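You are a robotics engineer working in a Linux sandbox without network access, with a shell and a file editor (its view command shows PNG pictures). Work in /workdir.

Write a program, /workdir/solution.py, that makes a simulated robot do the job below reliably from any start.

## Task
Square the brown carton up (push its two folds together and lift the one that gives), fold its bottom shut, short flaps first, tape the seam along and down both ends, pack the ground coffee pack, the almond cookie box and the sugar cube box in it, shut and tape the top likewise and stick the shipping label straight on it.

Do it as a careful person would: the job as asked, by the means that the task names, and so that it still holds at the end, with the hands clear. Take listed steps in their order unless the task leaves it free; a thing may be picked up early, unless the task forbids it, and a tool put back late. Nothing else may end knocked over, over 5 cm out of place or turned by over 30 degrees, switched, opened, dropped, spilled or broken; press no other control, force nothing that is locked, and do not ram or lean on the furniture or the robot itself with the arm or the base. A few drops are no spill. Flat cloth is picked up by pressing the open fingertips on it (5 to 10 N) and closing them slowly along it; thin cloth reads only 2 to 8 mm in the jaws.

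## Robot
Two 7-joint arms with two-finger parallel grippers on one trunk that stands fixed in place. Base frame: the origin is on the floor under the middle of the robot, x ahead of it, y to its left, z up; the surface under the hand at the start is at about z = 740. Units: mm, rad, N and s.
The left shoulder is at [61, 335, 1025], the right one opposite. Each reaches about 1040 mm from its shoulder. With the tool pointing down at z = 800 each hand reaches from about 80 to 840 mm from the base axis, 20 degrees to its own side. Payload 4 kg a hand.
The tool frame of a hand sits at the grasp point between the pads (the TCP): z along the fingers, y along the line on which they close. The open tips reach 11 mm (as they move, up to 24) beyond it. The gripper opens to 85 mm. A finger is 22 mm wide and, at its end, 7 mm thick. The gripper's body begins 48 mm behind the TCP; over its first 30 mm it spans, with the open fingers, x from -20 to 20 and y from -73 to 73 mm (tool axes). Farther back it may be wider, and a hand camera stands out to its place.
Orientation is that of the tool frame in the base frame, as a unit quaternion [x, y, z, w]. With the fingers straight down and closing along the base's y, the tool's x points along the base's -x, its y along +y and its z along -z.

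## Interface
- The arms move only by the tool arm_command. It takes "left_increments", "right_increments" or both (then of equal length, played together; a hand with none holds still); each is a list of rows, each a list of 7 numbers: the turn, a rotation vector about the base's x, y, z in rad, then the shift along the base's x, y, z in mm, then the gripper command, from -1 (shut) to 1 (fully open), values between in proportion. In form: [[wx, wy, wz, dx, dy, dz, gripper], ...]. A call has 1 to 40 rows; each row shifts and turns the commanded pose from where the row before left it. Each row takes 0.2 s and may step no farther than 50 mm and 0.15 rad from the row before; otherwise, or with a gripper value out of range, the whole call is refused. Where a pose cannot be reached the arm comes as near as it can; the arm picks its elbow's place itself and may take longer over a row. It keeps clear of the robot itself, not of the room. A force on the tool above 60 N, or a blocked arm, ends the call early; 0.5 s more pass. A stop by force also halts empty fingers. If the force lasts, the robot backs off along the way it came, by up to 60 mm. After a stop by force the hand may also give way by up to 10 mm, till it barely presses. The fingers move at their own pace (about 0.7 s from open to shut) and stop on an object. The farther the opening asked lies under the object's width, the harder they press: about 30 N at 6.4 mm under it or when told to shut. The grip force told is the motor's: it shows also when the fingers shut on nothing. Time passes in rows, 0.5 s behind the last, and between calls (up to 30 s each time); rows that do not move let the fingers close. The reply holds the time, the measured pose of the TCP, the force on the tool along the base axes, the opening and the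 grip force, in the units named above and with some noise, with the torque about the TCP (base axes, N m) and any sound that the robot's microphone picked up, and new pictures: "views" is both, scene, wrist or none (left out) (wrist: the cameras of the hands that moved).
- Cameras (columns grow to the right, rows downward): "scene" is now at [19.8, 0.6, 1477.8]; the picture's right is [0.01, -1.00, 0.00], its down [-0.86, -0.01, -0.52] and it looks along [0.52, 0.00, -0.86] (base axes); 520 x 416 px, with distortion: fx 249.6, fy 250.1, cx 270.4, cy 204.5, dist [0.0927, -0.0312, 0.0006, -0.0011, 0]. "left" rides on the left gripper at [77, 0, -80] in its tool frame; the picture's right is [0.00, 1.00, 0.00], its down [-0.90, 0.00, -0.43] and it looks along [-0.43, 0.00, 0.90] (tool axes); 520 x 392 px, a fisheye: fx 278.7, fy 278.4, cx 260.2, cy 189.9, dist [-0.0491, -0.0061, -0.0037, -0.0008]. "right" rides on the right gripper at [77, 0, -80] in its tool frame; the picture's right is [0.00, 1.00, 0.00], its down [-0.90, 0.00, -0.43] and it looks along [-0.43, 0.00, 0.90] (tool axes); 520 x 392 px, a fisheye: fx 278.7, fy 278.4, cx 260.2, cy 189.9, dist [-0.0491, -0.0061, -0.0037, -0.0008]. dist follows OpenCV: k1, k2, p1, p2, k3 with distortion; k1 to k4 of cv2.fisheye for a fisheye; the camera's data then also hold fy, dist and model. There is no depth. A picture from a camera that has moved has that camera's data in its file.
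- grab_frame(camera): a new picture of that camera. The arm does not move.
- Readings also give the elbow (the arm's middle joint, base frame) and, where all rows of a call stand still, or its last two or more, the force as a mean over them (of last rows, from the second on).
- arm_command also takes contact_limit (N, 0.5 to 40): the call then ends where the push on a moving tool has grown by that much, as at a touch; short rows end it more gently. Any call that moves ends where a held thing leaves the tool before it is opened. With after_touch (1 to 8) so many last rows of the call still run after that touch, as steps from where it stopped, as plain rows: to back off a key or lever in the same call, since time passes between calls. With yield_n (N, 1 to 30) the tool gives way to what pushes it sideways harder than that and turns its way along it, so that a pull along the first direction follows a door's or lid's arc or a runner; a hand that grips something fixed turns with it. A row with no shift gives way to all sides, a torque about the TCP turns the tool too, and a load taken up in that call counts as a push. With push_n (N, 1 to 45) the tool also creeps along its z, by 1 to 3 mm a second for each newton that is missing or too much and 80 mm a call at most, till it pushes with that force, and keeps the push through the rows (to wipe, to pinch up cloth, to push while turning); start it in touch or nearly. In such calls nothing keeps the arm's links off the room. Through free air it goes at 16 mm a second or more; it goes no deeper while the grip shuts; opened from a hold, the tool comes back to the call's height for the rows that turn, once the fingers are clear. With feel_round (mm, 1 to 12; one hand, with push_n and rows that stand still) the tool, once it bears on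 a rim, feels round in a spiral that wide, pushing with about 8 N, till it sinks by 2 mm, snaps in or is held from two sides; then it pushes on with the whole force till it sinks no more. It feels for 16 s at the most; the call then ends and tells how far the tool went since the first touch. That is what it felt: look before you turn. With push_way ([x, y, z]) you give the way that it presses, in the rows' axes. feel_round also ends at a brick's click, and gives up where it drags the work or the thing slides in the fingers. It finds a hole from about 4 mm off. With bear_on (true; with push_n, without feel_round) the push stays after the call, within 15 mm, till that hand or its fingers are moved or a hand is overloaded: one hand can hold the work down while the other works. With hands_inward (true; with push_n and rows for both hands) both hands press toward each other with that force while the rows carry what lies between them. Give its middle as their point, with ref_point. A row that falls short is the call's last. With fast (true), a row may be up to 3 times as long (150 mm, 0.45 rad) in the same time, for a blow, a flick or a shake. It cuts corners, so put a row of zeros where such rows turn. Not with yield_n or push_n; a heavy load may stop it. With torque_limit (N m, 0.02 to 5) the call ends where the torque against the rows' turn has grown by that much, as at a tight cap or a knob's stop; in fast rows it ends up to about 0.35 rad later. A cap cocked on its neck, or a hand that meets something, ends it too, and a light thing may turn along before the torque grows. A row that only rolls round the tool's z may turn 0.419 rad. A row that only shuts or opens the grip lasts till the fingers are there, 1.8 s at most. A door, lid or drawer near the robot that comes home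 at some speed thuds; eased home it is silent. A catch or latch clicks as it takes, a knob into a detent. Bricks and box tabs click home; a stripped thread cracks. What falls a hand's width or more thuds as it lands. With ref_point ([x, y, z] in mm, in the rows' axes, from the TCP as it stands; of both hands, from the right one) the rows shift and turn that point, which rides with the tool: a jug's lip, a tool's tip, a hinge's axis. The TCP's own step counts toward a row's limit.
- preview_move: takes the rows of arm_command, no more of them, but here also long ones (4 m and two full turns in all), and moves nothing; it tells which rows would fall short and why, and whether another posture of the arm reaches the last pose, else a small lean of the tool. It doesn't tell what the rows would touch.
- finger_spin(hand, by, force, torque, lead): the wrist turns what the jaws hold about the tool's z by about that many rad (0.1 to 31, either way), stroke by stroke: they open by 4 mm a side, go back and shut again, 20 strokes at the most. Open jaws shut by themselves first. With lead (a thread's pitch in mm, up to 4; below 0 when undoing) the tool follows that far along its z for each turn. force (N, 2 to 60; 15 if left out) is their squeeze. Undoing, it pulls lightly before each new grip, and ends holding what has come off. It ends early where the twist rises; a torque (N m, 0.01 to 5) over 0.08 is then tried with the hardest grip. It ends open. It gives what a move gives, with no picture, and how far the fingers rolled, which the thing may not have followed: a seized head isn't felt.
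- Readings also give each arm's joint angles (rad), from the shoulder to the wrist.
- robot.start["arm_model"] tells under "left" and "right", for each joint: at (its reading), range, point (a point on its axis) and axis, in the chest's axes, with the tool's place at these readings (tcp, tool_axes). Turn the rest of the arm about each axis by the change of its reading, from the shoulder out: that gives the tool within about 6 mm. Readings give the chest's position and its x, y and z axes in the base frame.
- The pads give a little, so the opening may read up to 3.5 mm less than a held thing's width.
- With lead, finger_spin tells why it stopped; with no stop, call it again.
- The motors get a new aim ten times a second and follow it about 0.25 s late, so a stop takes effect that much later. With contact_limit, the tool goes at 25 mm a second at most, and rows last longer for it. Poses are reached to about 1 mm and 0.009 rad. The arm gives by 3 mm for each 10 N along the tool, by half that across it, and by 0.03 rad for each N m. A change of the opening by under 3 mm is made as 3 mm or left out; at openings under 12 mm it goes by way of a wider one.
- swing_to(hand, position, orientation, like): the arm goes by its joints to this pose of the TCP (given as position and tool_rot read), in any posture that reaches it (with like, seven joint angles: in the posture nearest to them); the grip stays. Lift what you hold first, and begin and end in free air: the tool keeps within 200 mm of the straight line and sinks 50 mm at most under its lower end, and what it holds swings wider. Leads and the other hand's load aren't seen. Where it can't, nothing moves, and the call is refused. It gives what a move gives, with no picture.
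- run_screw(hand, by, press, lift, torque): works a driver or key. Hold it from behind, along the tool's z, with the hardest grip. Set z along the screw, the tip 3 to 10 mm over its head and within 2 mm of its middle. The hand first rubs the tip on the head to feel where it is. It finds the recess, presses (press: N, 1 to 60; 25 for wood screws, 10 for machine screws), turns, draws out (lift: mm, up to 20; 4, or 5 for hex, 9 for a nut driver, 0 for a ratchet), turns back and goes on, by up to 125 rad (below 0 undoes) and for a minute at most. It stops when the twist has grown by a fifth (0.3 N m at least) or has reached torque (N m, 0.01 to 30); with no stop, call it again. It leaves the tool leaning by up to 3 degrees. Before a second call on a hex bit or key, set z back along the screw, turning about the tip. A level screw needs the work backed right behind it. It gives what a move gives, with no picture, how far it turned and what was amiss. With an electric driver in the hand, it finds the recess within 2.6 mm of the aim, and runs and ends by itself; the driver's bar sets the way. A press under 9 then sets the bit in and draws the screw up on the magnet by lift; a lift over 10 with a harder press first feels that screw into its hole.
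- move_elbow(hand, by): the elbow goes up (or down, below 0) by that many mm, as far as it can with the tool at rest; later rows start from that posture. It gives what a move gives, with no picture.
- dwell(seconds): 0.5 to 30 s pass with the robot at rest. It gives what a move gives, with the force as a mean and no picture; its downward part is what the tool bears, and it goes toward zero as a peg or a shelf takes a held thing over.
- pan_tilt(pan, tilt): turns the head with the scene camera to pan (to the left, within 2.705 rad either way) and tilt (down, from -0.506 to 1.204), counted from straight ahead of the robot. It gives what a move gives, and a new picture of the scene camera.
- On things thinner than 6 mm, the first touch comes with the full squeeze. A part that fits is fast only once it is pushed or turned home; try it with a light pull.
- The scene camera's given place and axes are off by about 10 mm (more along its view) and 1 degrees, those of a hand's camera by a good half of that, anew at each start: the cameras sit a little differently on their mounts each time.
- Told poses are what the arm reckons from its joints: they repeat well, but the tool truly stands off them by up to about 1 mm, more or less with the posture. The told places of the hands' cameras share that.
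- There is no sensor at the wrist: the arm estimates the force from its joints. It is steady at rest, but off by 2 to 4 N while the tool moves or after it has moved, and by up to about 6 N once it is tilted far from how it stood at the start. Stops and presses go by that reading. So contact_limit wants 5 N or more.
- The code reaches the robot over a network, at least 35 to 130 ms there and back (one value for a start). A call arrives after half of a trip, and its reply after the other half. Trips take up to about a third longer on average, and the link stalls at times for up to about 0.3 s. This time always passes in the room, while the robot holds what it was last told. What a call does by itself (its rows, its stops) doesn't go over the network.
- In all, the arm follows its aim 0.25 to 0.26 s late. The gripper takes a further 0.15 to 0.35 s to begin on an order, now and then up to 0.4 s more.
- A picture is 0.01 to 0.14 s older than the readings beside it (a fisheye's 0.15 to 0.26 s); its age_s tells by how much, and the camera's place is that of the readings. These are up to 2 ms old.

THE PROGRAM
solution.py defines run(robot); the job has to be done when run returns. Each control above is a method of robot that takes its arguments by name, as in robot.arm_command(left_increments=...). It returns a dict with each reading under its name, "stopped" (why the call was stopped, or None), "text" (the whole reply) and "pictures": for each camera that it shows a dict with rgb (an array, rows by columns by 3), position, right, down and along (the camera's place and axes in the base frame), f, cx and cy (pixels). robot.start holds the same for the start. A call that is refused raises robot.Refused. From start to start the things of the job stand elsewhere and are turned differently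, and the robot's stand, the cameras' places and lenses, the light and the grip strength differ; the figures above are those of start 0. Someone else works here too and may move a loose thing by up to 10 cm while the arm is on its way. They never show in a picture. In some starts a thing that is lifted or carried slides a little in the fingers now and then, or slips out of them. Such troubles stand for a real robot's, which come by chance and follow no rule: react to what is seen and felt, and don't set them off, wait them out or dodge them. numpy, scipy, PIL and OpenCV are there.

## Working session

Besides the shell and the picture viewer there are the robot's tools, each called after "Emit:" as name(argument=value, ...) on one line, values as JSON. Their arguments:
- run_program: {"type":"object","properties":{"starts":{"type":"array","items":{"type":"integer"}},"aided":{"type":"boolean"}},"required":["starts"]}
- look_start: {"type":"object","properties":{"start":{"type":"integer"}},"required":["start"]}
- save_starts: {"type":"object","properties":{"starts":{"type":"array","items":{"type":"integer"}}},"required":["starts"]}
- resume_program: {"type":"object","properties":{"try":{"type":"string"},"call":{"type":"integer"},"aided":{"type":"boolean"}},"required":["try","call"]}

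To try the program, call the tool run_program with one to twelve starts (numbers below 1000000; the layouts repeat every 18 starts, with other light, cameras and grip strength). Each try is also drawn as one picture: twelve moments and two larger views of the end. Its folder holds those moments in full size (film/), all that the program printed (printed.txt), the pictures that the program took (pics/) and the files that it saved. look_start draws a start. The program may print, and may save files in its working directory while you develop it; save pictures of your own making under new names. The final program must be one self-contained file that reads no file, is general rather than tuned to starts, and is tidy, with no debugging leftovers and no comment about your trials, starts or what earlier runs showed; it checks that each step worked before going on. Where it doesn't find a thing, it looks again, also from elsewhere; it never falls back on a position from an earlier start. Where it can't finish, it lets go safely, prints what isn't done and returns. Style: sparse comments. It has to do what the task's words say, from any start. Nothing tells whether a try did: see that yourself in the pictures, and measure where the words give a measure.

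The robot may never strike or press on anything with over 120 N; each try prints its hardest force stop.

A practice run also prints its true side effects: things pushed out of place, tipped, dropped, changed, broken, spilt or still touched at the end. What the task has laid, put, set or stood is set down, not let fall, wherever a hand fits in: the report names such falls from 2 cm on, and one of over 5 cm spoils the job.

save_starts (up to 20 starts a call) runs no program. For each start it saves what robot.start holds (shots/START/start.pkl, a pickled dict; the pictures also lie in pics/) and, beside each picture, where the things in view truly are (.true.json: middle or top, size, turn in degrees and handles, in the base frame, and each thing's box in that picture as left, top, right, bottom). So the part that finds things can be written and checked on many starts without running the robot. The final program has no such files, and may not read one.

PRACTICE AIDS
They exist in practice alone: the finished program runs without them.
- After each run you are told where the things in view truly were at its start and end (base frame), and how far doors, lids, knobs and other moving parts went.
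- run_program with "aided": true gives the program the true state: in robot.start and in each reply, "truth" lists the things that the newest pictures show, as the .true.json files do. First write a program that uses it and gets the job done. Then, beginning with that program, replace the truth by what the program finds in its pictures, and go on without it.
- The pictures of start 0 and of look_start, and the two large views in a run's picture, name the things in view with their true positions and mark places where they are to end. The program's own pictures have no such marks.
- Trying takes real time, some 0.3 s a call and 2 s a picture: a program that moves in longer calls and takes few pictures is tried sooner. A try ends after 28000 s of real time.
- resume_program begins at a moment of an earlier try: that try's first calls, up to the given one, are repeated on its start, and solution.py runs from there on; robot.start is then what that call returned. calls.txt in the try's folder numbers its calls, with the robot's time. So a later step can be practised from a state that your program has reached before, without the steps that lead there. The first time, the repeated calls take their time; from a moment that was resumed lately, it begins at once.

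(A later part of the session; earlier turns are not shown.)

```bash
cd /workdir && ls && cat dev/base.py dev/cam.py dev/kin.py dev/dbg.py
```

```text
__pycache__
build.sh
dev
dv.py
lg
maps.py
mock.py
mont.py
pics
runs
shots
solution.py
start0
tmp
tools_view.py
import math
import re
import time

import cv2
import numpy as np
from scipy.spatial.transform import Rotation as Rot

X, Y, Z = np.eye(3)


def vec(*a):
    return np.array(a, float)


def unit(v):
    v = np.asarray(v, float)
    return v / np.linalg.norm(v)


def rot(axis, deg):
    return Rot.from_rotvec(unit(axis) * math.radians(deg)).as_matrix()


def cosd(a):
    return math.cos(math.radians(a))


def sind(a):
    return math.sin(math.radians(a))


def tool(z, x):
    """Tool axes with the fingers along z and the camera side towards x."""
    z = unit(z)
    x = unit(np.asarray(x, float) - z * np.dot(x, z))
    return np.column_stack([x, np.cross(z, x), z])


def turn_between(a, b):
    return Rot.from_matrix(b @ a.T).as_rotvec()


DOWN = tool(-Z, -X)
HANDS = ("left", "right")
SIDE = {"left": 1, "right": -1}
TABLE = 740.0


class Bot:
    def __init__(self, robot):
        self.robot = robot
        self.p, self.R, self.grip, self.force, self.width, self.q = {}, {}, {}, {}, {}, {}
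        self.arm = {h: Arm(robot.start, h) for h in HANDS}
        self.aim = {}
        self.read(robot.start)
        for h in HANDS:
            self.grip[h] = self.width[h] if robot.start.get(h + "_grip_force", 0) < 5 else 0.0

    def read(self, r, keep=()):
        """Takes in a reply. The hands in keep hold their commanded pose, which a load may bend them away from."""
        self.last = r
        for h in HANDS:
            if h + "_position" in r:
                self.p[h] = vec(*r[h + "_position"])
                self.R[h] = Rot.from_quat(r[h + "_tool_rot"]).as_matrix()
                if h not in keep or np.linalg.norm(self.aim[h][0] - self.p[h]) < 1.5:
                    self.aim[h] = (self.p[h], self.R[h])
                self.force[h] = vec(*r[h + "_wrist_force"])
                self.width[h] = r[h + "_grip_width"]
                self.q[h] = vec(*r[h + "_joint angles"])
        return r

    def steps(self, paths, step, turn):
        """paths: hand -> list of (p, R, opening), where None keeps the value before. Gives the pose of each row."""
        cur = {h: (*self.aim[h], self.grip[h]) for h in paths}
        out = {h: [] for h in paths}
        for k in range(max(len(v) for v in paths.values())):
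            n, legs = 1, {}
            for h, path in paths.items():
                w = (tuple(path[k]) if k < len(path) else ()) + (None,) * 3
                p, R, g = (c if v is None else v for c, v in zip(cur[h], w))
                d, a = np.asarray(p, float) - cur[h][0], turn_between(cur[h][1], R)
                n = max(n, math.ceil(np.linalg.norm(d) / min(step, 49.9) - 1e-6), math.ceil(np.linalg.norm(a) / min(turn, 0.149) - 1e-6))
                legs[h], cur[h] = (*cur[h][:2], d, a, g), (p, R, g)
            for h, (p, R, d, a, g) in legs.items():
                out[h] += [(p + d * i / n, Rot.from_rotvec(a * i / n).as_matrix() @ R, g) for i in range(1, n + 1)]
        return out

    def play(self, paths, step=50.0, turn=0.15, settle=0, views=None, carrying=False, **opts):
        """Moves the hands through their paths together. Unless they carry something, a lost touch doesn't end the move."""
        poses = {h: v + v[-1:] * settle for h, v in self.steps(paths, step, turn).items()}
        while True:
            rows = {}
            for h, v in poses.items():
                legs = zip([self.aim[h]] + v[:39], v[:40])
                rows[h + "_increments"] = [[*map(float, turn_between(a[1], c[1])), *map(float, c[0] - a[0]), float(np.clip(c[2] / 42.5 - 1, -1, 1))] for a, c in legs]
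            last = len(v) <= 40
            r = self.robot.arm_command(**rows, **opts, **({"views": views} if views and last else {}))
            self.short = "out of reach" in r["text"]
            row = re.search(r"row (\d+)", r["stopped"] or "")
            n = min(int(row[1]) if row else 40, len(v))
            for h, v in poses.items():
                self.aim[h], self.grip[h] = v[n - 1][:2], v[n - 1][2]
            lost = r["stopped"] or self.short or "push_n" in opts
            self.read(r, [h for h in HANDS if not (lost and h in poses)])
            if "left the tool" in (r["stopped"] or "") and not carrying and "push_n" not in opts:
                poses = self.steps({h: v[n - 1:] for h, v in poses.items()}, 50, 0.15)
            elif r["stopped"] or self.short or last:
                return r
            else:
                poses = {h: v[40:] for h, v in poses.items()}

    def go(self, h, p=None, R=None, g=None, **opts):
        return self.play({h: [(p, R, g)]}, **opts)

    def swing(self, h, p, R, q):
        quat = Rot.from_matrix(R).as_quat()
        self.read(self.robot.swing_to(hand=h, position=list(map(float, p)), orientation=quat.tolist(), like=q.tolist()), [o for o in HANDS if o != h])

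    def ready(self, paths):
        """Brings each hand to the first pose of its path, in a posture that suits the whole of it."""
        straight = {}
        for h, poses in paths.items():
            now = self.arm[h].follow(self.q[h], poses)
            score, q = (now, None) if now > 0.35 else self.arm[h].best(poses)
            log("   ready", h, "%.2f %.2f" % (now, score), None if q is None else np.round(q, 2))
            if q is not None and score > now + 0.05:
                try:
                    self.swing(h, *poses[0][:2], q)
                except self.robot.Refused as e:
                    log("   refused", e)
            straight[h] = poses[:1]
        self.play(straight, step=50, turn=0.15)

    def look(self, cam):
        return self.robot.grab_frame(camera=cam)["pictures"][cam]


CAM_P = vec(77, 0, -80)
CAM_R = np.column_stack([[0, 1, 0], unit([-0.9027, 0, -0.4303]), unit([-0.4303, 0, 0.9027])])


def view_pose(eye, target, side):
    """The hand's pose that puts its camera at eye, looking at target; side is where the camera stands out."""
    along = unit(np.asarray(target, float) - eye)
    down = -unit(side - along * np.dot(side, along))
    R = np.column_stack([np.cross(down, along), down, along]) @ CAM_R.T
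    return np.asarray(eye, float) - R @ CAM_P, R


class View:
    """A picture with the camera that took it."""

    def __init__(self, pic):
        self.rgb = np.asarray(pic["rgb"])
        self.eye = vec(*pic["position"])
        self.axes = Rot.from_matrix(np.column_stack([pic["right"], pic["down"], pic["along"]])).as_matrix()
        self.f = vec(pic["f"], pic.get("fy", pic["f"]))
        self.c = vec(pic["cx"], pic["cy"])
        self.k = np.zeros(5)
        d = np.asarray(pic.get("dist", []), float)
        self.k[:len(d)] = d
        self.fisheye = pic.get("model") == "fisheye"

    def project(self, P):
        q = (np.asarray(P, float) - self.eye) @ self.axes
        x, y, z = q[..., 0], q[..., 1], q[..., 2]
        k = self.k
        if self.fisheye:
            r = np.maximum(np.hypot(x, y), 1e-9)
            t = np.arctan2(r, z)
            s = t * (1 + t**2 * (k[0] + t**2 * (k[1] + t**2 * (k[2] + t**2 * k[3])))) / r
            uv, bad = np.stack([x * s, y * s], -1), t > 1.25
        else:
            x, y = x / np.maximum(z, 1e-6), y / np.maximum(z, 1e-6)
            r = x * x + y * y
            s = 1 + r * (k[0] + r * (k[1] + r * k[4]))
            uv = np.stack([x * s + 2 * k[2] * x * y + k[3] * (r + 2 * x * x),
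                           y * s + k[2] * (r + 2 * y * y) + 2 * k[3] * x * y], -1)
            bad = r > 2.6
        return np.where(bad[..., None], -1e4, uv * self.f + self.c)

    def rays(self, uv):
        uv = np.asarray(uv, float)
        K = np.array([[self.f[0], 0, self.c[0]], [0, self.f[1], self.c[1]], [0, 0, 1]])
        pts = uv.reshape(-1, 1, 2)
        xy = cv2.fisheye.undistortPoints(pts, K, self.k[:4]) if self.fisheye else cv2.undistortPoints(pts, K, self.k)
        d = np.concatenate([xy.reshape(-1, 2), np.ones((len(pts), 1))], 1) @ self.axes.T
        return (d / np.linalg.norm(d, axis=1, keepdims=True)).reshape(uv.shape[:-1] + (3,))

    def at_height(self, uv, z):
        d = self.rays(uv)
        return self.eye + d * ((z - self.eye[2]) / d[..., 2])[..., None]

    def sample(self, P, image=None):
        uv = self.project(P).astype(np.float32)
        return cv2.remap(self.rgb if image is None else image, uv[..., 0], uv[..., 1], cv2.INTER_LINEAR)


class Arm:
    """Kinematics of one arm, in the base frame."""

    def __init__(self, start, hand):
        m = start["arm_model"][hand]
        axes, chest = np.array(start["chest axes"], float).T, vec(*start["chest position"])
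        self.side = SIDE[hand]
        self.at, self.range = vec(*m["at"]), np.array(m["range"])
        self.point = np.array(m["point"]) @ axes.T + chest
        self.axis = np.array(m["axis"]) @ axes.T
        self.axis /= np.linalg.norm(self.axis, axis=1, keepdims=True)
        self.tcp = axes @ m["tcp"] + chest
        self.R = Rot.from_matrix(axes @ np.array(m["tool_axes"]).T).as_matrix()
        self.K = np.array([np.cross(np.eye(3), a) for a in self.axis])
        self.KK = self.K @ self.K

    def forward(self, q):
        d = (q - self.at)[:, None, None]
        turns = np.eye(3) + np.sin(d) * self.K + (1 - np.cos(d)) * self.KK
        R, t, points, axes = np.eye(3), np.zeros(3), np.zeros((7, 3)), np.zeros((7, 3))
        for i in range(7):
            points[i], axes[i] = R @ self.point[i] + t, R @ self.axis[i]
            R = R @ turns[i]
            t = points[i] - R @ self.point[i]
        return R @ self.tcp + t, R @ self.R, points, axes

    def inverse(self, p, R, q, rounds=40, fixed=None):
        q = np.array(q, float)
        for _ in range(rounds):
            tcp, Rq, points, axes = self.forward(q)
            e = np.concatenate([(p - tcp) / 300, turn_between(Rq, R)])
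            if e @ e < 2e-5:
                return q, True
            J = np.vstack([np.cross(axes, tcp - points).T / 300, axes.T])
            if fixed is not None:
                J[:, fixed] = 0
            dq = J.T @ np.linalg.solve(J @ J.T + 1e-3 * np.eye(6), e)
            q = np.clip(q + dq * min(1, 0.4 / max(np.abs(dq).max(), 1e-9)), self.range[:, 0], self.range[:, 1])
        return q, False

    def ease(self, q):
        """How far a posture is from the joints' ends, a straight wrist, the table and the other arm."""
        elbow = self.forward(q)[2][3]
        room = np.minimum(q - self.range[:, 0], self.range[:, 1] - q) * [1, 1, 1, 3, 1, 2, 1]
        return min(room.min(), 0.25 + 0.6 * abs(q[5]), (self.side * elbow[1] - 110) / 200, (elbow[2] - 900) / 250)

    def follow(self, q, poses, floor=-1.0):
        """The least ease along a path that starts in posture q."""
        p, R = self.forward(q)[:2]
        worst = 9.0
        for p1, R1, *_ in poses:
            a = turn_between(R, R1)
            n = int(max(np.linalg.norm(p1 - p) / 90, np.linalg.norm(a) / 0.3)) + 1
            for k in range(1, n + 1):
                q, ok = self.inverse(p + (p1 - p) * k / n, Rot.from_rotvec(a * k / n).as_matrix() @ R, q, 8)
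                worst = min(worst, self.ease(q)) if ok else -1.0
                if worst <= floor:
                    return worst
            p, R = p1, R1
        return worst

    def postures(self, p, R):
        """Postures that reach a pose, for several places of the elbow and both ways of the wrist."""
        out = []
        for q3 in (-0.6, -0.3, -0.9, 0.0, -1.2, 0.3):
            for q5, q7 in ((0, 0), (0, 2), (0, -2), (-1.8, 0), (1.8, 0), (-1.8, 2), (-1.8, -2)):
                q, ok = self.inverse(p, R, [-0.1, 0.7, q3, 1.7, q5, 1.1, q7], 25, fixed=2)
                if ok:
                    other = q.copy()
                    other[[4, 6]] -= math.pi * np.sign(q[[4, 6]])
                    other[5] *= -1
                    out += [q, other]
                    break
        return out

    def best(self, poses):
        """The ease and the first posture of the easiest way along a path; a wrist bent the usual way is preferred."""
        top, choice = -1.0, None
        for q in self.postures(*poses[0][:2]):
            toll = 0.15 * (q[5] < 0)
            score = min(self.follow(q, poses, top + toll), 0.6) - toll
            if score > top:
                top, choice = score, q
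        return top, choice


JOINTS = True
LOG = open("log.txt", "w")


def log(*a):
    print(*a, file=LOG, flush=True)


def show(b, tag=""):
    r = b.last
    s = "%s t=%.1f" % (tag, r["t"]) + (" STOP:%s" % r["stopped"][:70] if r.get("stopped") else "")
    s += "".join(" %s=%s" % (k, v) for k, v in r.items() if "sound" in k or "heard" in k)
    for h in HANDS:
        s += " |%s %s F%s w%.0f" % (h[0], ",".join("%.0f" % x for x in b.p[h]), ",".join("%.1f" % x for x in r.get(h + "_mean force", b.force[h])), b.width[h])
    log(s)
    if JOINTS:
        log("        q", " | ".join(",".join("%.2f" % x for x in b.q[h]) + " e" + ",".join("%.0f" % x for x in r[h + "_elbow"]) + " g%.0f" % r[h + "_grip_force"] for h in HANDS))
    for line in r["text"].split("\n"):
        if line and not line.startswith(("t:", "left_", "right_", "chest", "head pan", "left joints", "right joints", "truth", "stopped in", "stops so far")):
            log("      >>", line[:260])


def truth(r):
    return {t["name"].replace("brown carton ", ""): t for t in r.get("truth", [])}


def tline(T, tag=""):
    c = T.get("brown carton")
    s = "   T %s " % tag + ("c=%s yaw=%s tilt=%s " % (",".join("%.0f" % x for x in c["centre"]), c["yaw"], c["tilt"]) if c else "")
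    s += " ".join("%s=%.0f" % ("".join(w[0] for w in n.split()[:2]), t["now"]) for n, t in sorted(T.items()) if "now" in t)
    log(s)
    return T


def peek(b, tag="", cam="scene"):
    return tline(truth(b.robot.grab_frame(camera=cam)), tag)


def tip(w):
    return math.sqrt(57.5**2 - (w / 2 - 5.5)**2) - 33


def at(R, tool_point, world_point, g=None):
    return (np.asarray(world_point, float) - R @ np.asarray(tool_point, float), R, g)


VARIANTS = [208.0, 226.7, 199.6, 236.0, 242.7, 244.2, 264.6, 212.6, 207.5, 202.8, 236.9, 234.3]


def variant(robot):
    return VARIANTS.index(round(robot.start["pictures"]["scene"]["f"], 1))


def home(b):
    b.play({"left": [(vec(450, 180, 1000), tool(-Z, -Y))], "right": [(vec(450, -330, 1000), tool(-Z, Y))]}, step=50, turn=0.4)
    b.play({"left": [(None, tool(-Z, X))], "right": [(None, tool(-Z, X))]}, turn=0.4)


def away(b):
    b.robot.pan_tilt(pan=2.0, tilt=-0.4)
```

```bash
cd /workdir && cat dev/e3.py && cat dev/e6.py
```

```text
def square(b, c, u, over, hold, z0):
    w = 50
    t = tip(w)
    RL = tool(-Z, u)

    def left(P, a, r=200, down=0, inboard=0):
        return at(RL, (11, 0, t), P - u * (r * cosd(a) - inboard) + Z * (4 + r * sind(a) - down), w)

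    def right(P, lean, gap=0):
        R = tool(-Z * cosd(lean) - u * sind(lean), -u)
        return at(R, (11, 0, t), P + u * (140 + gap) + Z * (2 + 22 * sind(lean)), w)

    P = c + u * 100
    pl, pr = left(P, 0, 208, 4 - z0), right(P, 0, 8)
    b.play({"left": [(pl[0] + Z * 100, *pl[1:]), pl], "right": [(pr[0] + Z * 100, *pr[1:]), pr]}, step=50, turn=0.15, settle=1); show(b, "down")
    b.play({"left": [(b.p["left"] + u * 16,)], "right": [(b.p["right"] - u * 16,)]}, step=4, contact_limit=8); show(b, "touch")
    A, B = b.p["left"] + u * 11, b.p["right"] - u * 11
    P = P + u * (((A + B) / 2 - P) @ u + 30)
    ls, rs = [], []
    for a in (0, 3, 6, 10, 15, 20, 25, 30, 35, 40, 45, 50, 55, 60, 65, 70, 75, 80, 85, 89):
        k = np.clip((a - 25) / 55, 0, 1)
        Q = P - u * 130 * k
        ls.append(left(Q, a, 193, 4 - z0))
        rs.append(right(Q, 46 * k, -5 + 7 * k))
    for a, gap in ((94, 6), (99, 14), (103, 26), (105, 45)):
        ls.append(left(Q, a, np.interp(a, (89, 105), (193, 198)), 4 - z0))
        rs.append(right(Q, 46, gap))
    R = rs[-1][1]
    rs += [(rs[-1][0] + u * 40 + Z * 30,), (rs[-1][0] + u * 120 + Z * 130,)]
    for lo, hi in ((0, 20), (20, 26)):
        b.play({"left": ls[lo:hi], "right": rs[lo:hi]}, step=25, settle=1); show(b, "open")
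        peek(b)

    def top(a):
        r = np.interp(a, (90, 105, 130), (201, 200, 203))
        return at(RL, (11, 0, t), Q + u * (4 - 200 * cosd(a)) + Z * (4 + r * sind(a)), w)
    b.play({"left": [top(a) for a in (110, 115, 120, 125, 129, over)], "right": [(b.p["right"] + u * 60 + Z * 60,)]}, step=18, settle=2); show(b, "over")
    peek(b)
    if hold:
        b.robot.dwell(seconds=hold)
    b.play({"left": [top(a) for a in range(125, 84, -5)]}, step=18, settle=2); show(b, "back")
    peek(b)
    b.play({"left": [(b.p["left"] + Z * 10,), (b.p["left"] + Z * 50,)]}, step=20, settle=1); show(b, "let go")
    peek(b)
    b.robot.dwell(seconds=3)
    peek(b)
    return Q + u * 70


def clamp_pose(h, centre, e1, rho, gap, w=60, most=35):
    e2 = np.cross(Z, e1)
    n, a, inc = -SIDE[h] * e2, Z * cosd(rho) + e1 * sind(rho), most * cosd(rho)
    s = 11 * (1 if inc > 0 else -1)
    return at(tool(n * cosd(inc) - a * sind(inc), a), (s, 0, tip(w)), centre + a * s - n * (74 + gap), w)


def stand(b, c, e1, goal, g1, a):
    gaps = {'left': 25 + max(0, 165 / math.tan(math.radians(a))), 'right': 25 + max(0, -165 / math.tan(math.radians(a)))}
    e2 = np.cross(Z, e1)
    grip = c + Z * 125
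    path = [(grip + Z * 70, e1, 90)]
    ang = math.degrees(math.atan2(np.cross(e1, g1)[2], e1 @ g1))
    for k in np.linspace(0, 1, 13)[1:]:
        e = rot(Z, ang * k) @ e1
        mid = c + (goal - c) * k + Z * 175
        path.append((mid + rot(np.cross(Z, e), 90 * k) @ Z * 21, e, 90 + 90 * k))
    end = goal + Z * 121 + g1 * 21
    b.play({"left": [(b.p["left"] + e2 * 160 + Z * 20,)]}, step=50)
    b.ready({h: [clamp_pose(h, grip + Z * 110, e1, 90, gaps[h] + 20), clamp_pose(h, grip, e1, 90, 0)] + [clamp_pose(h, *x, 0) for x in path[::3]] + [clamp_pose(h, end, g1, 180, 0), clamp_pose(h, end + Z * 100, g1, 180, 60)] for h in HANDS}); show(b, "ready")
    b.play({h: [clamp_pose(h, grip, e1, 90, gaps[h])] for h in HANDS}, step=50, turn=0.15, settle=1); show(b, "pre clamp")
    peek(b)
    for gap in (18, 10, 4):
        b.play({h: [clamp_pose(h, grip, e1, 90, gap)] for h in HANDS}, step=10, settle=2); show(b, "near")
        peek(b)
    gap = -6
    b.play({h: [clamp_pose(h, grip, e1, 90, gap)] for h in HANDS}, step=4, settle=3); show(b, "clamped")
    peek(b)
    b.play({h: [clamp_pose(h, *x, gap) for x in path] for h in HANDS}, step=25, turn=0.15, settle=2); show(b, "turned")
    peek(b)
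    b.play({h: [clamp_pose(h, end + Z * 8, g1, 180, gap)] for h in HANDS}, step=15, settle=2); show(b, "low")
    b.play({h: [clamp_pose(h, end - Z * 2, g1, 180, gap)] for h in HANDS}, step=4, settle=2); show(b, "set")
    peek(b)
    b.play({h: [clamp_pose(h, end, g1, 180, 8), clamp_pose(h, end + Z * 30, g1, 180, 50), clamp_pose(h, end + Z * 100, g1, 180, 60)] for h in HANDS}, step=30, settle=1); show(b, "free")
    T = peek(b)
    log([(n, t["pivot"]) for n, t in T.items() if "bottom flap" in n])


def flaps(b, c, e1, goals):
    e2 = np.cross(Z, e1)
    top = c + Z * 171

    def flap(out, half, a, r, lift=0):
        return top + out * half + (Z * cosd(a) - out * sind(a)) * r + (Z * sind(a) + out * cosd(a)) * lift
    for h, p, R in (("left", top + Z * 120 + e2 * 250, tool(-Z, -e2)), ("right", top + Z * 150 - e2 * 100, tool(-Z, e1))):
        b.swing(h, p, R, b.arm[h].best([(p, R)])[1]); show(b, "swung")
    h, R = "right", tool(-Z, e1)
    for out in (e1, -e1):
        corner = (-11 * (out @ e1), 0, 24)
        b.play({h: [at(R, corner, flap(out, 100, 0, 100, 15), 0), at(R, corner, flap(out, 100, 0, 55, 15))]}, step=50, turn=0.15, settle=1); show(b, "pre short")
        for goal in goals:
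            def pt(a):
                return at(R, corner if a <= 90 else (-corner[0], 0, 24), flap(out, 100, a, 55 if a <= 90 else 55 - 20 * min(1, (a - 90) / 10), 2))
            b.play({h: [pt(a) for a in list(range(0 if goal == goals[0] else 45, goal, 15)) + [goal]]}, step=14, settle=2); show(b, "short %d" % goal)
            peek(b)
            b.play({h: [pt(a) for a in (goal - 25, goal - 50, 30)] + [(top + Z * 130,)]}, step=25, settle=1); show(b, "let")
            peek(b)
    b.play({h: [(top + Z * 150 + e2 * 150 * SIDE[h], tool(-Z, -SIDE[h] * e2))] for h in HANDS}, step=50, turn=0.15)
    outs = {h: e2 * SIDE[h] for h in HANDS}
    Rs = {h: tool(-Z - outs[h] * 0.8, -outs[h]) for h in HANDS}
    b.play({h: [at(Rs[h], (0, 0, 20), flap(outs[h], 70, 0, 45, 25), 50)] for h in HANDS}, step=50, turn=0.15); show(b, "pre long")
    for lo, hi in ((0, 30), (45, 90)):
        b.play({h: [at(Rs[h], (0, 0, 20), flap(outs[h], 70, a, 42, 10)) for a in range(lo, hi + 1, 15)] for h in HANDS}, step=8, settle=2); show(b, "long")
        peek(b)
    b.play({h: [(b.p[h] + Z * 60 + outs[h] * 40,)] for h in HANDS}, step=25, settle=2); show(b, "long off")
    peek(b)
    b.robot.dwell(seconds=3)
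    peek(b)


def run(robot):
    b = Bot(robot)
    b.arm = {h: Arm(robot.start, h) for h in HANDS}
    v = variant(robot)
    c, u = vec(401, -117, TABLE), rot(Z, -80)[:, 0]
    over, hold, z0, goals = [(132, 0, 3, (90, 125)), (132, 15, 3, (110,)), (134, 0, 3, (135,))][v % 3]
    b.play({"left": [(vec(400, 100, 980), tool(-Z, -Y), 50)], "right": [(vec(450, -350, 980), tool(-Z, Y), 50)]}, step=50, turn=0.15)
    c = square(b, c, u, over, hold, z0)
    e1, a = np.cross(Z, u), 75
    T = peek(b)
    if "back wall" in T and "brown carton" in T and T["brown carton"]["centre"][2] > 800:
        c = (vec(*T["back wall"]["centre"]) + T["brown carton"]["centre"]) / 2
        a = 180 - T["back wall"]["now"]
        c = c + u * 100 * cosd(a)
        c[2] = TABLE
        log("tube", c, a)
    else:
        return away(b)
    goal, g1 = vec(480, -190, TABLE), rot(Z, 15)[:, 0]
    stand(b, c, e1, goal, g1, a)
    flaps(b, goal, g1, goals)
    away(b)


def touch_pose(R, point, n, w):
    """The pose in which the fingertips, pushing along n, just touch the plane through point."""
    reach = 11 * abs(R[:, 0] @ n) + (w / 2 + 7) * abs(R[:, 1] @ n)
    return at(R, (0, 0, tip(w)), point - n * reach, w)


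def flap_pose(R, hinge, out, w, a, lift=0, r=46):
    n = -Z * sind(a) - out * cosd(a)
    return touch_pose(R, hinge + (Z * cosd(a) - out * sind(a)) * r - n * (4 + lift), n, w)


def shifted(pose, d):
    return (pose[0] + d, *pose[1:])


def shut_flaps(b, c, e1, rim):
    e2 = np.cross(Z, e1)
    top = c + Z * rim
    out = {h: e2 * SIDE[h] for h in HANDS}
    short = {"right": (tool(-Z + e1 * 0.2 + e2 * 0.35, -e2), top - Z * 4 - e1 * 100, -e1, 0), "left": (tool(-Z - e2 * 0.4, e2), top - Z * 4 + e1 * 100, e1, 0)}
    b.ready({h: [shifted(flap_pose(*v, 0, 22), Z * 60 + out[h] * 40), flap_pose(*v, 0, 22), flap_pose(*v, 50), flap_pose(*v, 105)] for h, v in short.items()}); show(b, "ready")
    b.play({h: [shifted(flap_pose(*v, 0, 22), Z * 50), flap_pose(*v, 0, 22)] for h, v in short.items()}); show(b, "outside")
    b.play({h: [flap_pose(*v, a) for a in (0, 15, 30, 45, 60, 75, 90, 102, 112)] for h, v in short.items()}, step=14, settle=8); show(b, "short")
    peek(b)
    long = {h: (tool(-Z - out[h] * 1.2, out[h]), top + out[h] * 70, out[h], 60) for h in HANDS}
    press = at(tool(-Z, -e2), (0, 0, 11), top - e2 * 38, 85)
    b.play({"left": [flap_pose(*short["left"], 70), shifted(flap_pose(*short["left"], 60), Z * 75), shifted(flap_pose(*long["left"], 0, 30), Z * 60), flap_pose(*long["left"], 0, 20)],
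            "right": [flap_pose(*short["right"], 70), shifted(flap_pose(*short["right"], 60), Z * 75), shifted(press, Z * 100), shifted(press, Z * 50)]}, step=40, settle=1); show(b, "over")
    peek(b)
    b.go("right", press[0] - Z * 20, step=14, settle=2); show(b, "pressed")
    peek(b)
    b.play({"left": [flap_pose(*long["left"], a) for a in range(0, 91, 15)] + [flap_pose(*long["left"], 90, -3)]}, step=14, settle=2); show(b, "long 1")
    peek(b)
    b.play({"right": [shifted(press, Z * 100), shifted(flap_pose(*long["right"], 0, 30), Z * 60), flap_pose(*long["right"], 0, 20)]}); show(b, "round")
    peek(b)
    b.play({"right": [flap_pose(*long["right"], a) for a in range(0, 91, 15)] + [flap_pose(*long["right"], 90, -3)]}, step=14, settle=8); show(b, "long 2")
    peek(b)
    span = at(tool(-Z, e1), (0, 0, 11), top + Z * 4 - e1 * 45, 85)
    b.play({"left": [flap_pose(*long["left"], 60), shifted(flap_pose(*long["left"], 45), Z * 40), shifted(span, Z * 90 + e2 * 40)],
            "right": [flap_pose(*long["right"], 60), shifted(flap_pose(*long["right"], 45), Z * 40), (top + Z * 130 - e2 * 200, tool(-Z, e1))]}); show(b, "off")
    peek(b)
    b.play({"left": [shifted(span, Z * 50)]})
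    b.go("left", span[0] - Z * 8, step=12, settle=3); show(b, "span")
    peek(b)


def gun_axes(u, th):
    xg, yg = -Z * cosd(th) + u * sind(th), -u * cosd(th) - Z * sind(th)
    return np.column_stack([xg, yg, np.cross(xg, yg)])


def grip_in_gun(tau):
    return vec(-43, -17, 1), rot(Y, -tau) @ tool(-Z, X)


def measure(b):
    for cam in ("right", "scene"):
        t = truth(b.robot.grab_frame(camera=cam)).get("red tape gun")
        if t:
            break
    R, p = b.R["right"], b.p["right"]
    c, h = R.T @ (vec(*t["centre"]) - p), R.T @ (vec(*t["handles"][0]) - p)
    d = c - h
    tau = math.degrees(math.atan2(d[2], d[0]))
    Rg = grip_in_gun(tau)[1]
    pg = -Rg @ c
    log("   gun tau %.1f grip at" % tau, np.round(pg), "tilt", t["tilt"], "d", np.round(d))
    return vec(pg[0], -17, pg[2]), Rg


def fetch(b):
    G, c = rot(Z, 3), vec(461, -443, 769)
    pg, Rg = grip_in_gun(0)
    g, R = c + G @ pg, G @ Rg
    b.play({"right": [(g + Z * 150, R, 50), (g + Z * 20,)]}, settle=1); show(b, "over gun")
    b.go("right", g, step=8, settle=1); show(b, "at gun")
    b.go("right", g=0, settle=5); show(b, "gripped")
    b.play({"right": [(g + Z * 100,), (g + Z * 300,)]}, step=30, settle=3, carrying=True); show(b, "lifted")
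    return measure(b)


def first(robot):
    b = Bot(robot)
    b.grip["right"], b.grip["left"] = 0, 85
    c, e1 = vec(491, -185, TABLE), rot(Z, 16)[:, 0]
    e2 = np.cross(Z, e1)
    b.go("left", vec(437, -203, 912), step=4, settle=3); show(b, "span")
    peek(b)
    pg, Rg = vec(-57, -17, -7), grip_in_gun(35)[1]
    top = 176

    def pose(x, z, th, y=0):
        A = gun_axes(-e1, th)
        return c + e1 * x + e2 * y + Z * z + A @ (pg - vec(141, -50, 0)), A @ Rg

    for th in (0, -5, -10, -20):
        path = [pose(130, 230, -20, -130), pose(145, 200, -20), pose(116, top - 50, th), pose(116, top + 12, th), pose(0, top + 12, -10), pose(-116, top + 12, -40), pose(-116, top - 50, -45)]
        ease = b.arm["right"].best(path)[0]
        log("th", th, ease)
        if ease > 0.1:
            break
    b.ready({"right": path}); show(b, "ready")
    b.play({"right": [path[1], pose(135, top - 50, th)]}, step=30, settle=2, carrying=True); show(b, "before wall")
    pg, Rg = measure(b)
    b.play({"right": [pose(126, top - 50, th), pose(108, top - 50, th)]}, step=4, contact_limit=6); show(b, "touch")
    wall = (b.p["right"] - pose(0, top - 50, th)[0]) @ e1
    log("wall", wall)
    d = 5
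    b.play({"right": [pose(wall - d, top - 50, th)]}, step=3, settle=5); show(b, "press")
    b.play({"right": [pose(wall - d, top, th)]}, step=6, settle=2); show(b, "up")
    r = 12.5 - d
    b.play({"right": [pose(wall - 12.5 + r * cosd(a), top + r * sind(a), th) for a in (30, 60, 90)] + [pose(wall - 30, top + r, th)]}, step=4, settle=2); show(b, "on top")
    peek(b)
    pg, Rg = measure(b)
    side = at(tool(-Z - e2 * 0.9, e2), (0, 0, tip(85)), c + e2 * 60 + Z * (top + 7), 85)
    up = b.p["left"] + Z * 40
    b.ready({"left": [(up, b.R["left"])]})
    mid = (up + e2 * 100 + Z * 10 - e1 * 30, tool(-Z - e2 * 0.5, e1))
    b.play({"left": [mid]}); show(b, "left off")
    peek(b)
    b.ready({"left": [shifted(side, Z * 40 + e2 * 50), side]})
    b.play({"left": [shifted(side, Z * 15), shifted(side, -Z * 10)]}, step=10, settle=2); show(b, "side")
    peek(b)
    for x, t in ((40, th), (-30, -10), (-90, -15)):
        b.play({"right": [pose(x, top + r, t)]}, step=8, settle=2); show(b, "lay")
    return b


def run(robot):
    b = first(robot)
    c, e1 = vec(491.5, -188, TABLE), rot(Z, 16)[:, 0]
    e2 = np.cross(Z, e1)
    pg, Rg = measure(b)
    top = 176

    def pose(x, z, th, y=3):
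        A = gun_axes(-e1, th)
        return c + e1 * x + e2 * y + Z * z + A @ (pg - vec(141, -50, 0)), A @ Rg

    def where(tag):
        show(b, tag)
        A = b.R["right"] @ Rg.T
        p = b.p["right"] + A @ (vec(141, -50, 0) - pg) - c
        log("   roller %.1f %.1f %.1f th %.1f" % (p @ e1, p @ e2, p[2], math.degrees(math.atan2(-A[:, 0] @ e1, -A[2, 0]))))

    where("start")
    r = 7.5
    b.play({"right": [pose(-100, top + r, -48)]}, step=8, settle=2); where("tilted")
    b.play({"right": [pose(-104 - (r - 2) * sind(a), top + r * cosd(a), -48) for a in (0, 30, 60, 90)]}, step=4, settle=2); where("corner")
    peek(b)
    b.play({"right": [pose(-104 - r + 2, top - 68, -48)]}, step=7, settle=2); where("down")
    peek(b)
    for th in (-42, -37, -32):
        b.play({"right": [pose(-104 - r + 2, top - 68, th)]}, step=7, settle=3); where("cut %d" % th)
        peek(b)
    b.play({"right": [pose(-125, top - 72, -32)]}, step=5, settle=2); where("pull")
    peek(b)
    b.play({"right": [pose(-150, top - 72, -32)]}, step=5, settle=2); where("pull")
    peek(b)
    b.play({"right": [pose(-150, top - 50, -32, -120)]}, step=15, settle=2); where("away")
    peek(b)
    b.play({"left": [(b.p["left"] + Z * 30 + e2 * 40,), (b.p["left"] + Z * 100 + e2 * 150,)]}); show(b, "left off")
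    peek(b)
    for eye in (c + e1 * 10 + Z * 400, c + e1 * 200 + e2 * 150 + Z * 260):
        p, R = view_pose(eye, c + Z * 150 + e1 * 0.45 * ((eye - c) @ e1), -e2 + Z * 0.5)
        b.ready({"left": [(p, R)]}); show(b, "view")
        b.robot.dwell(seconds=0.5)
        b.look("left")
```

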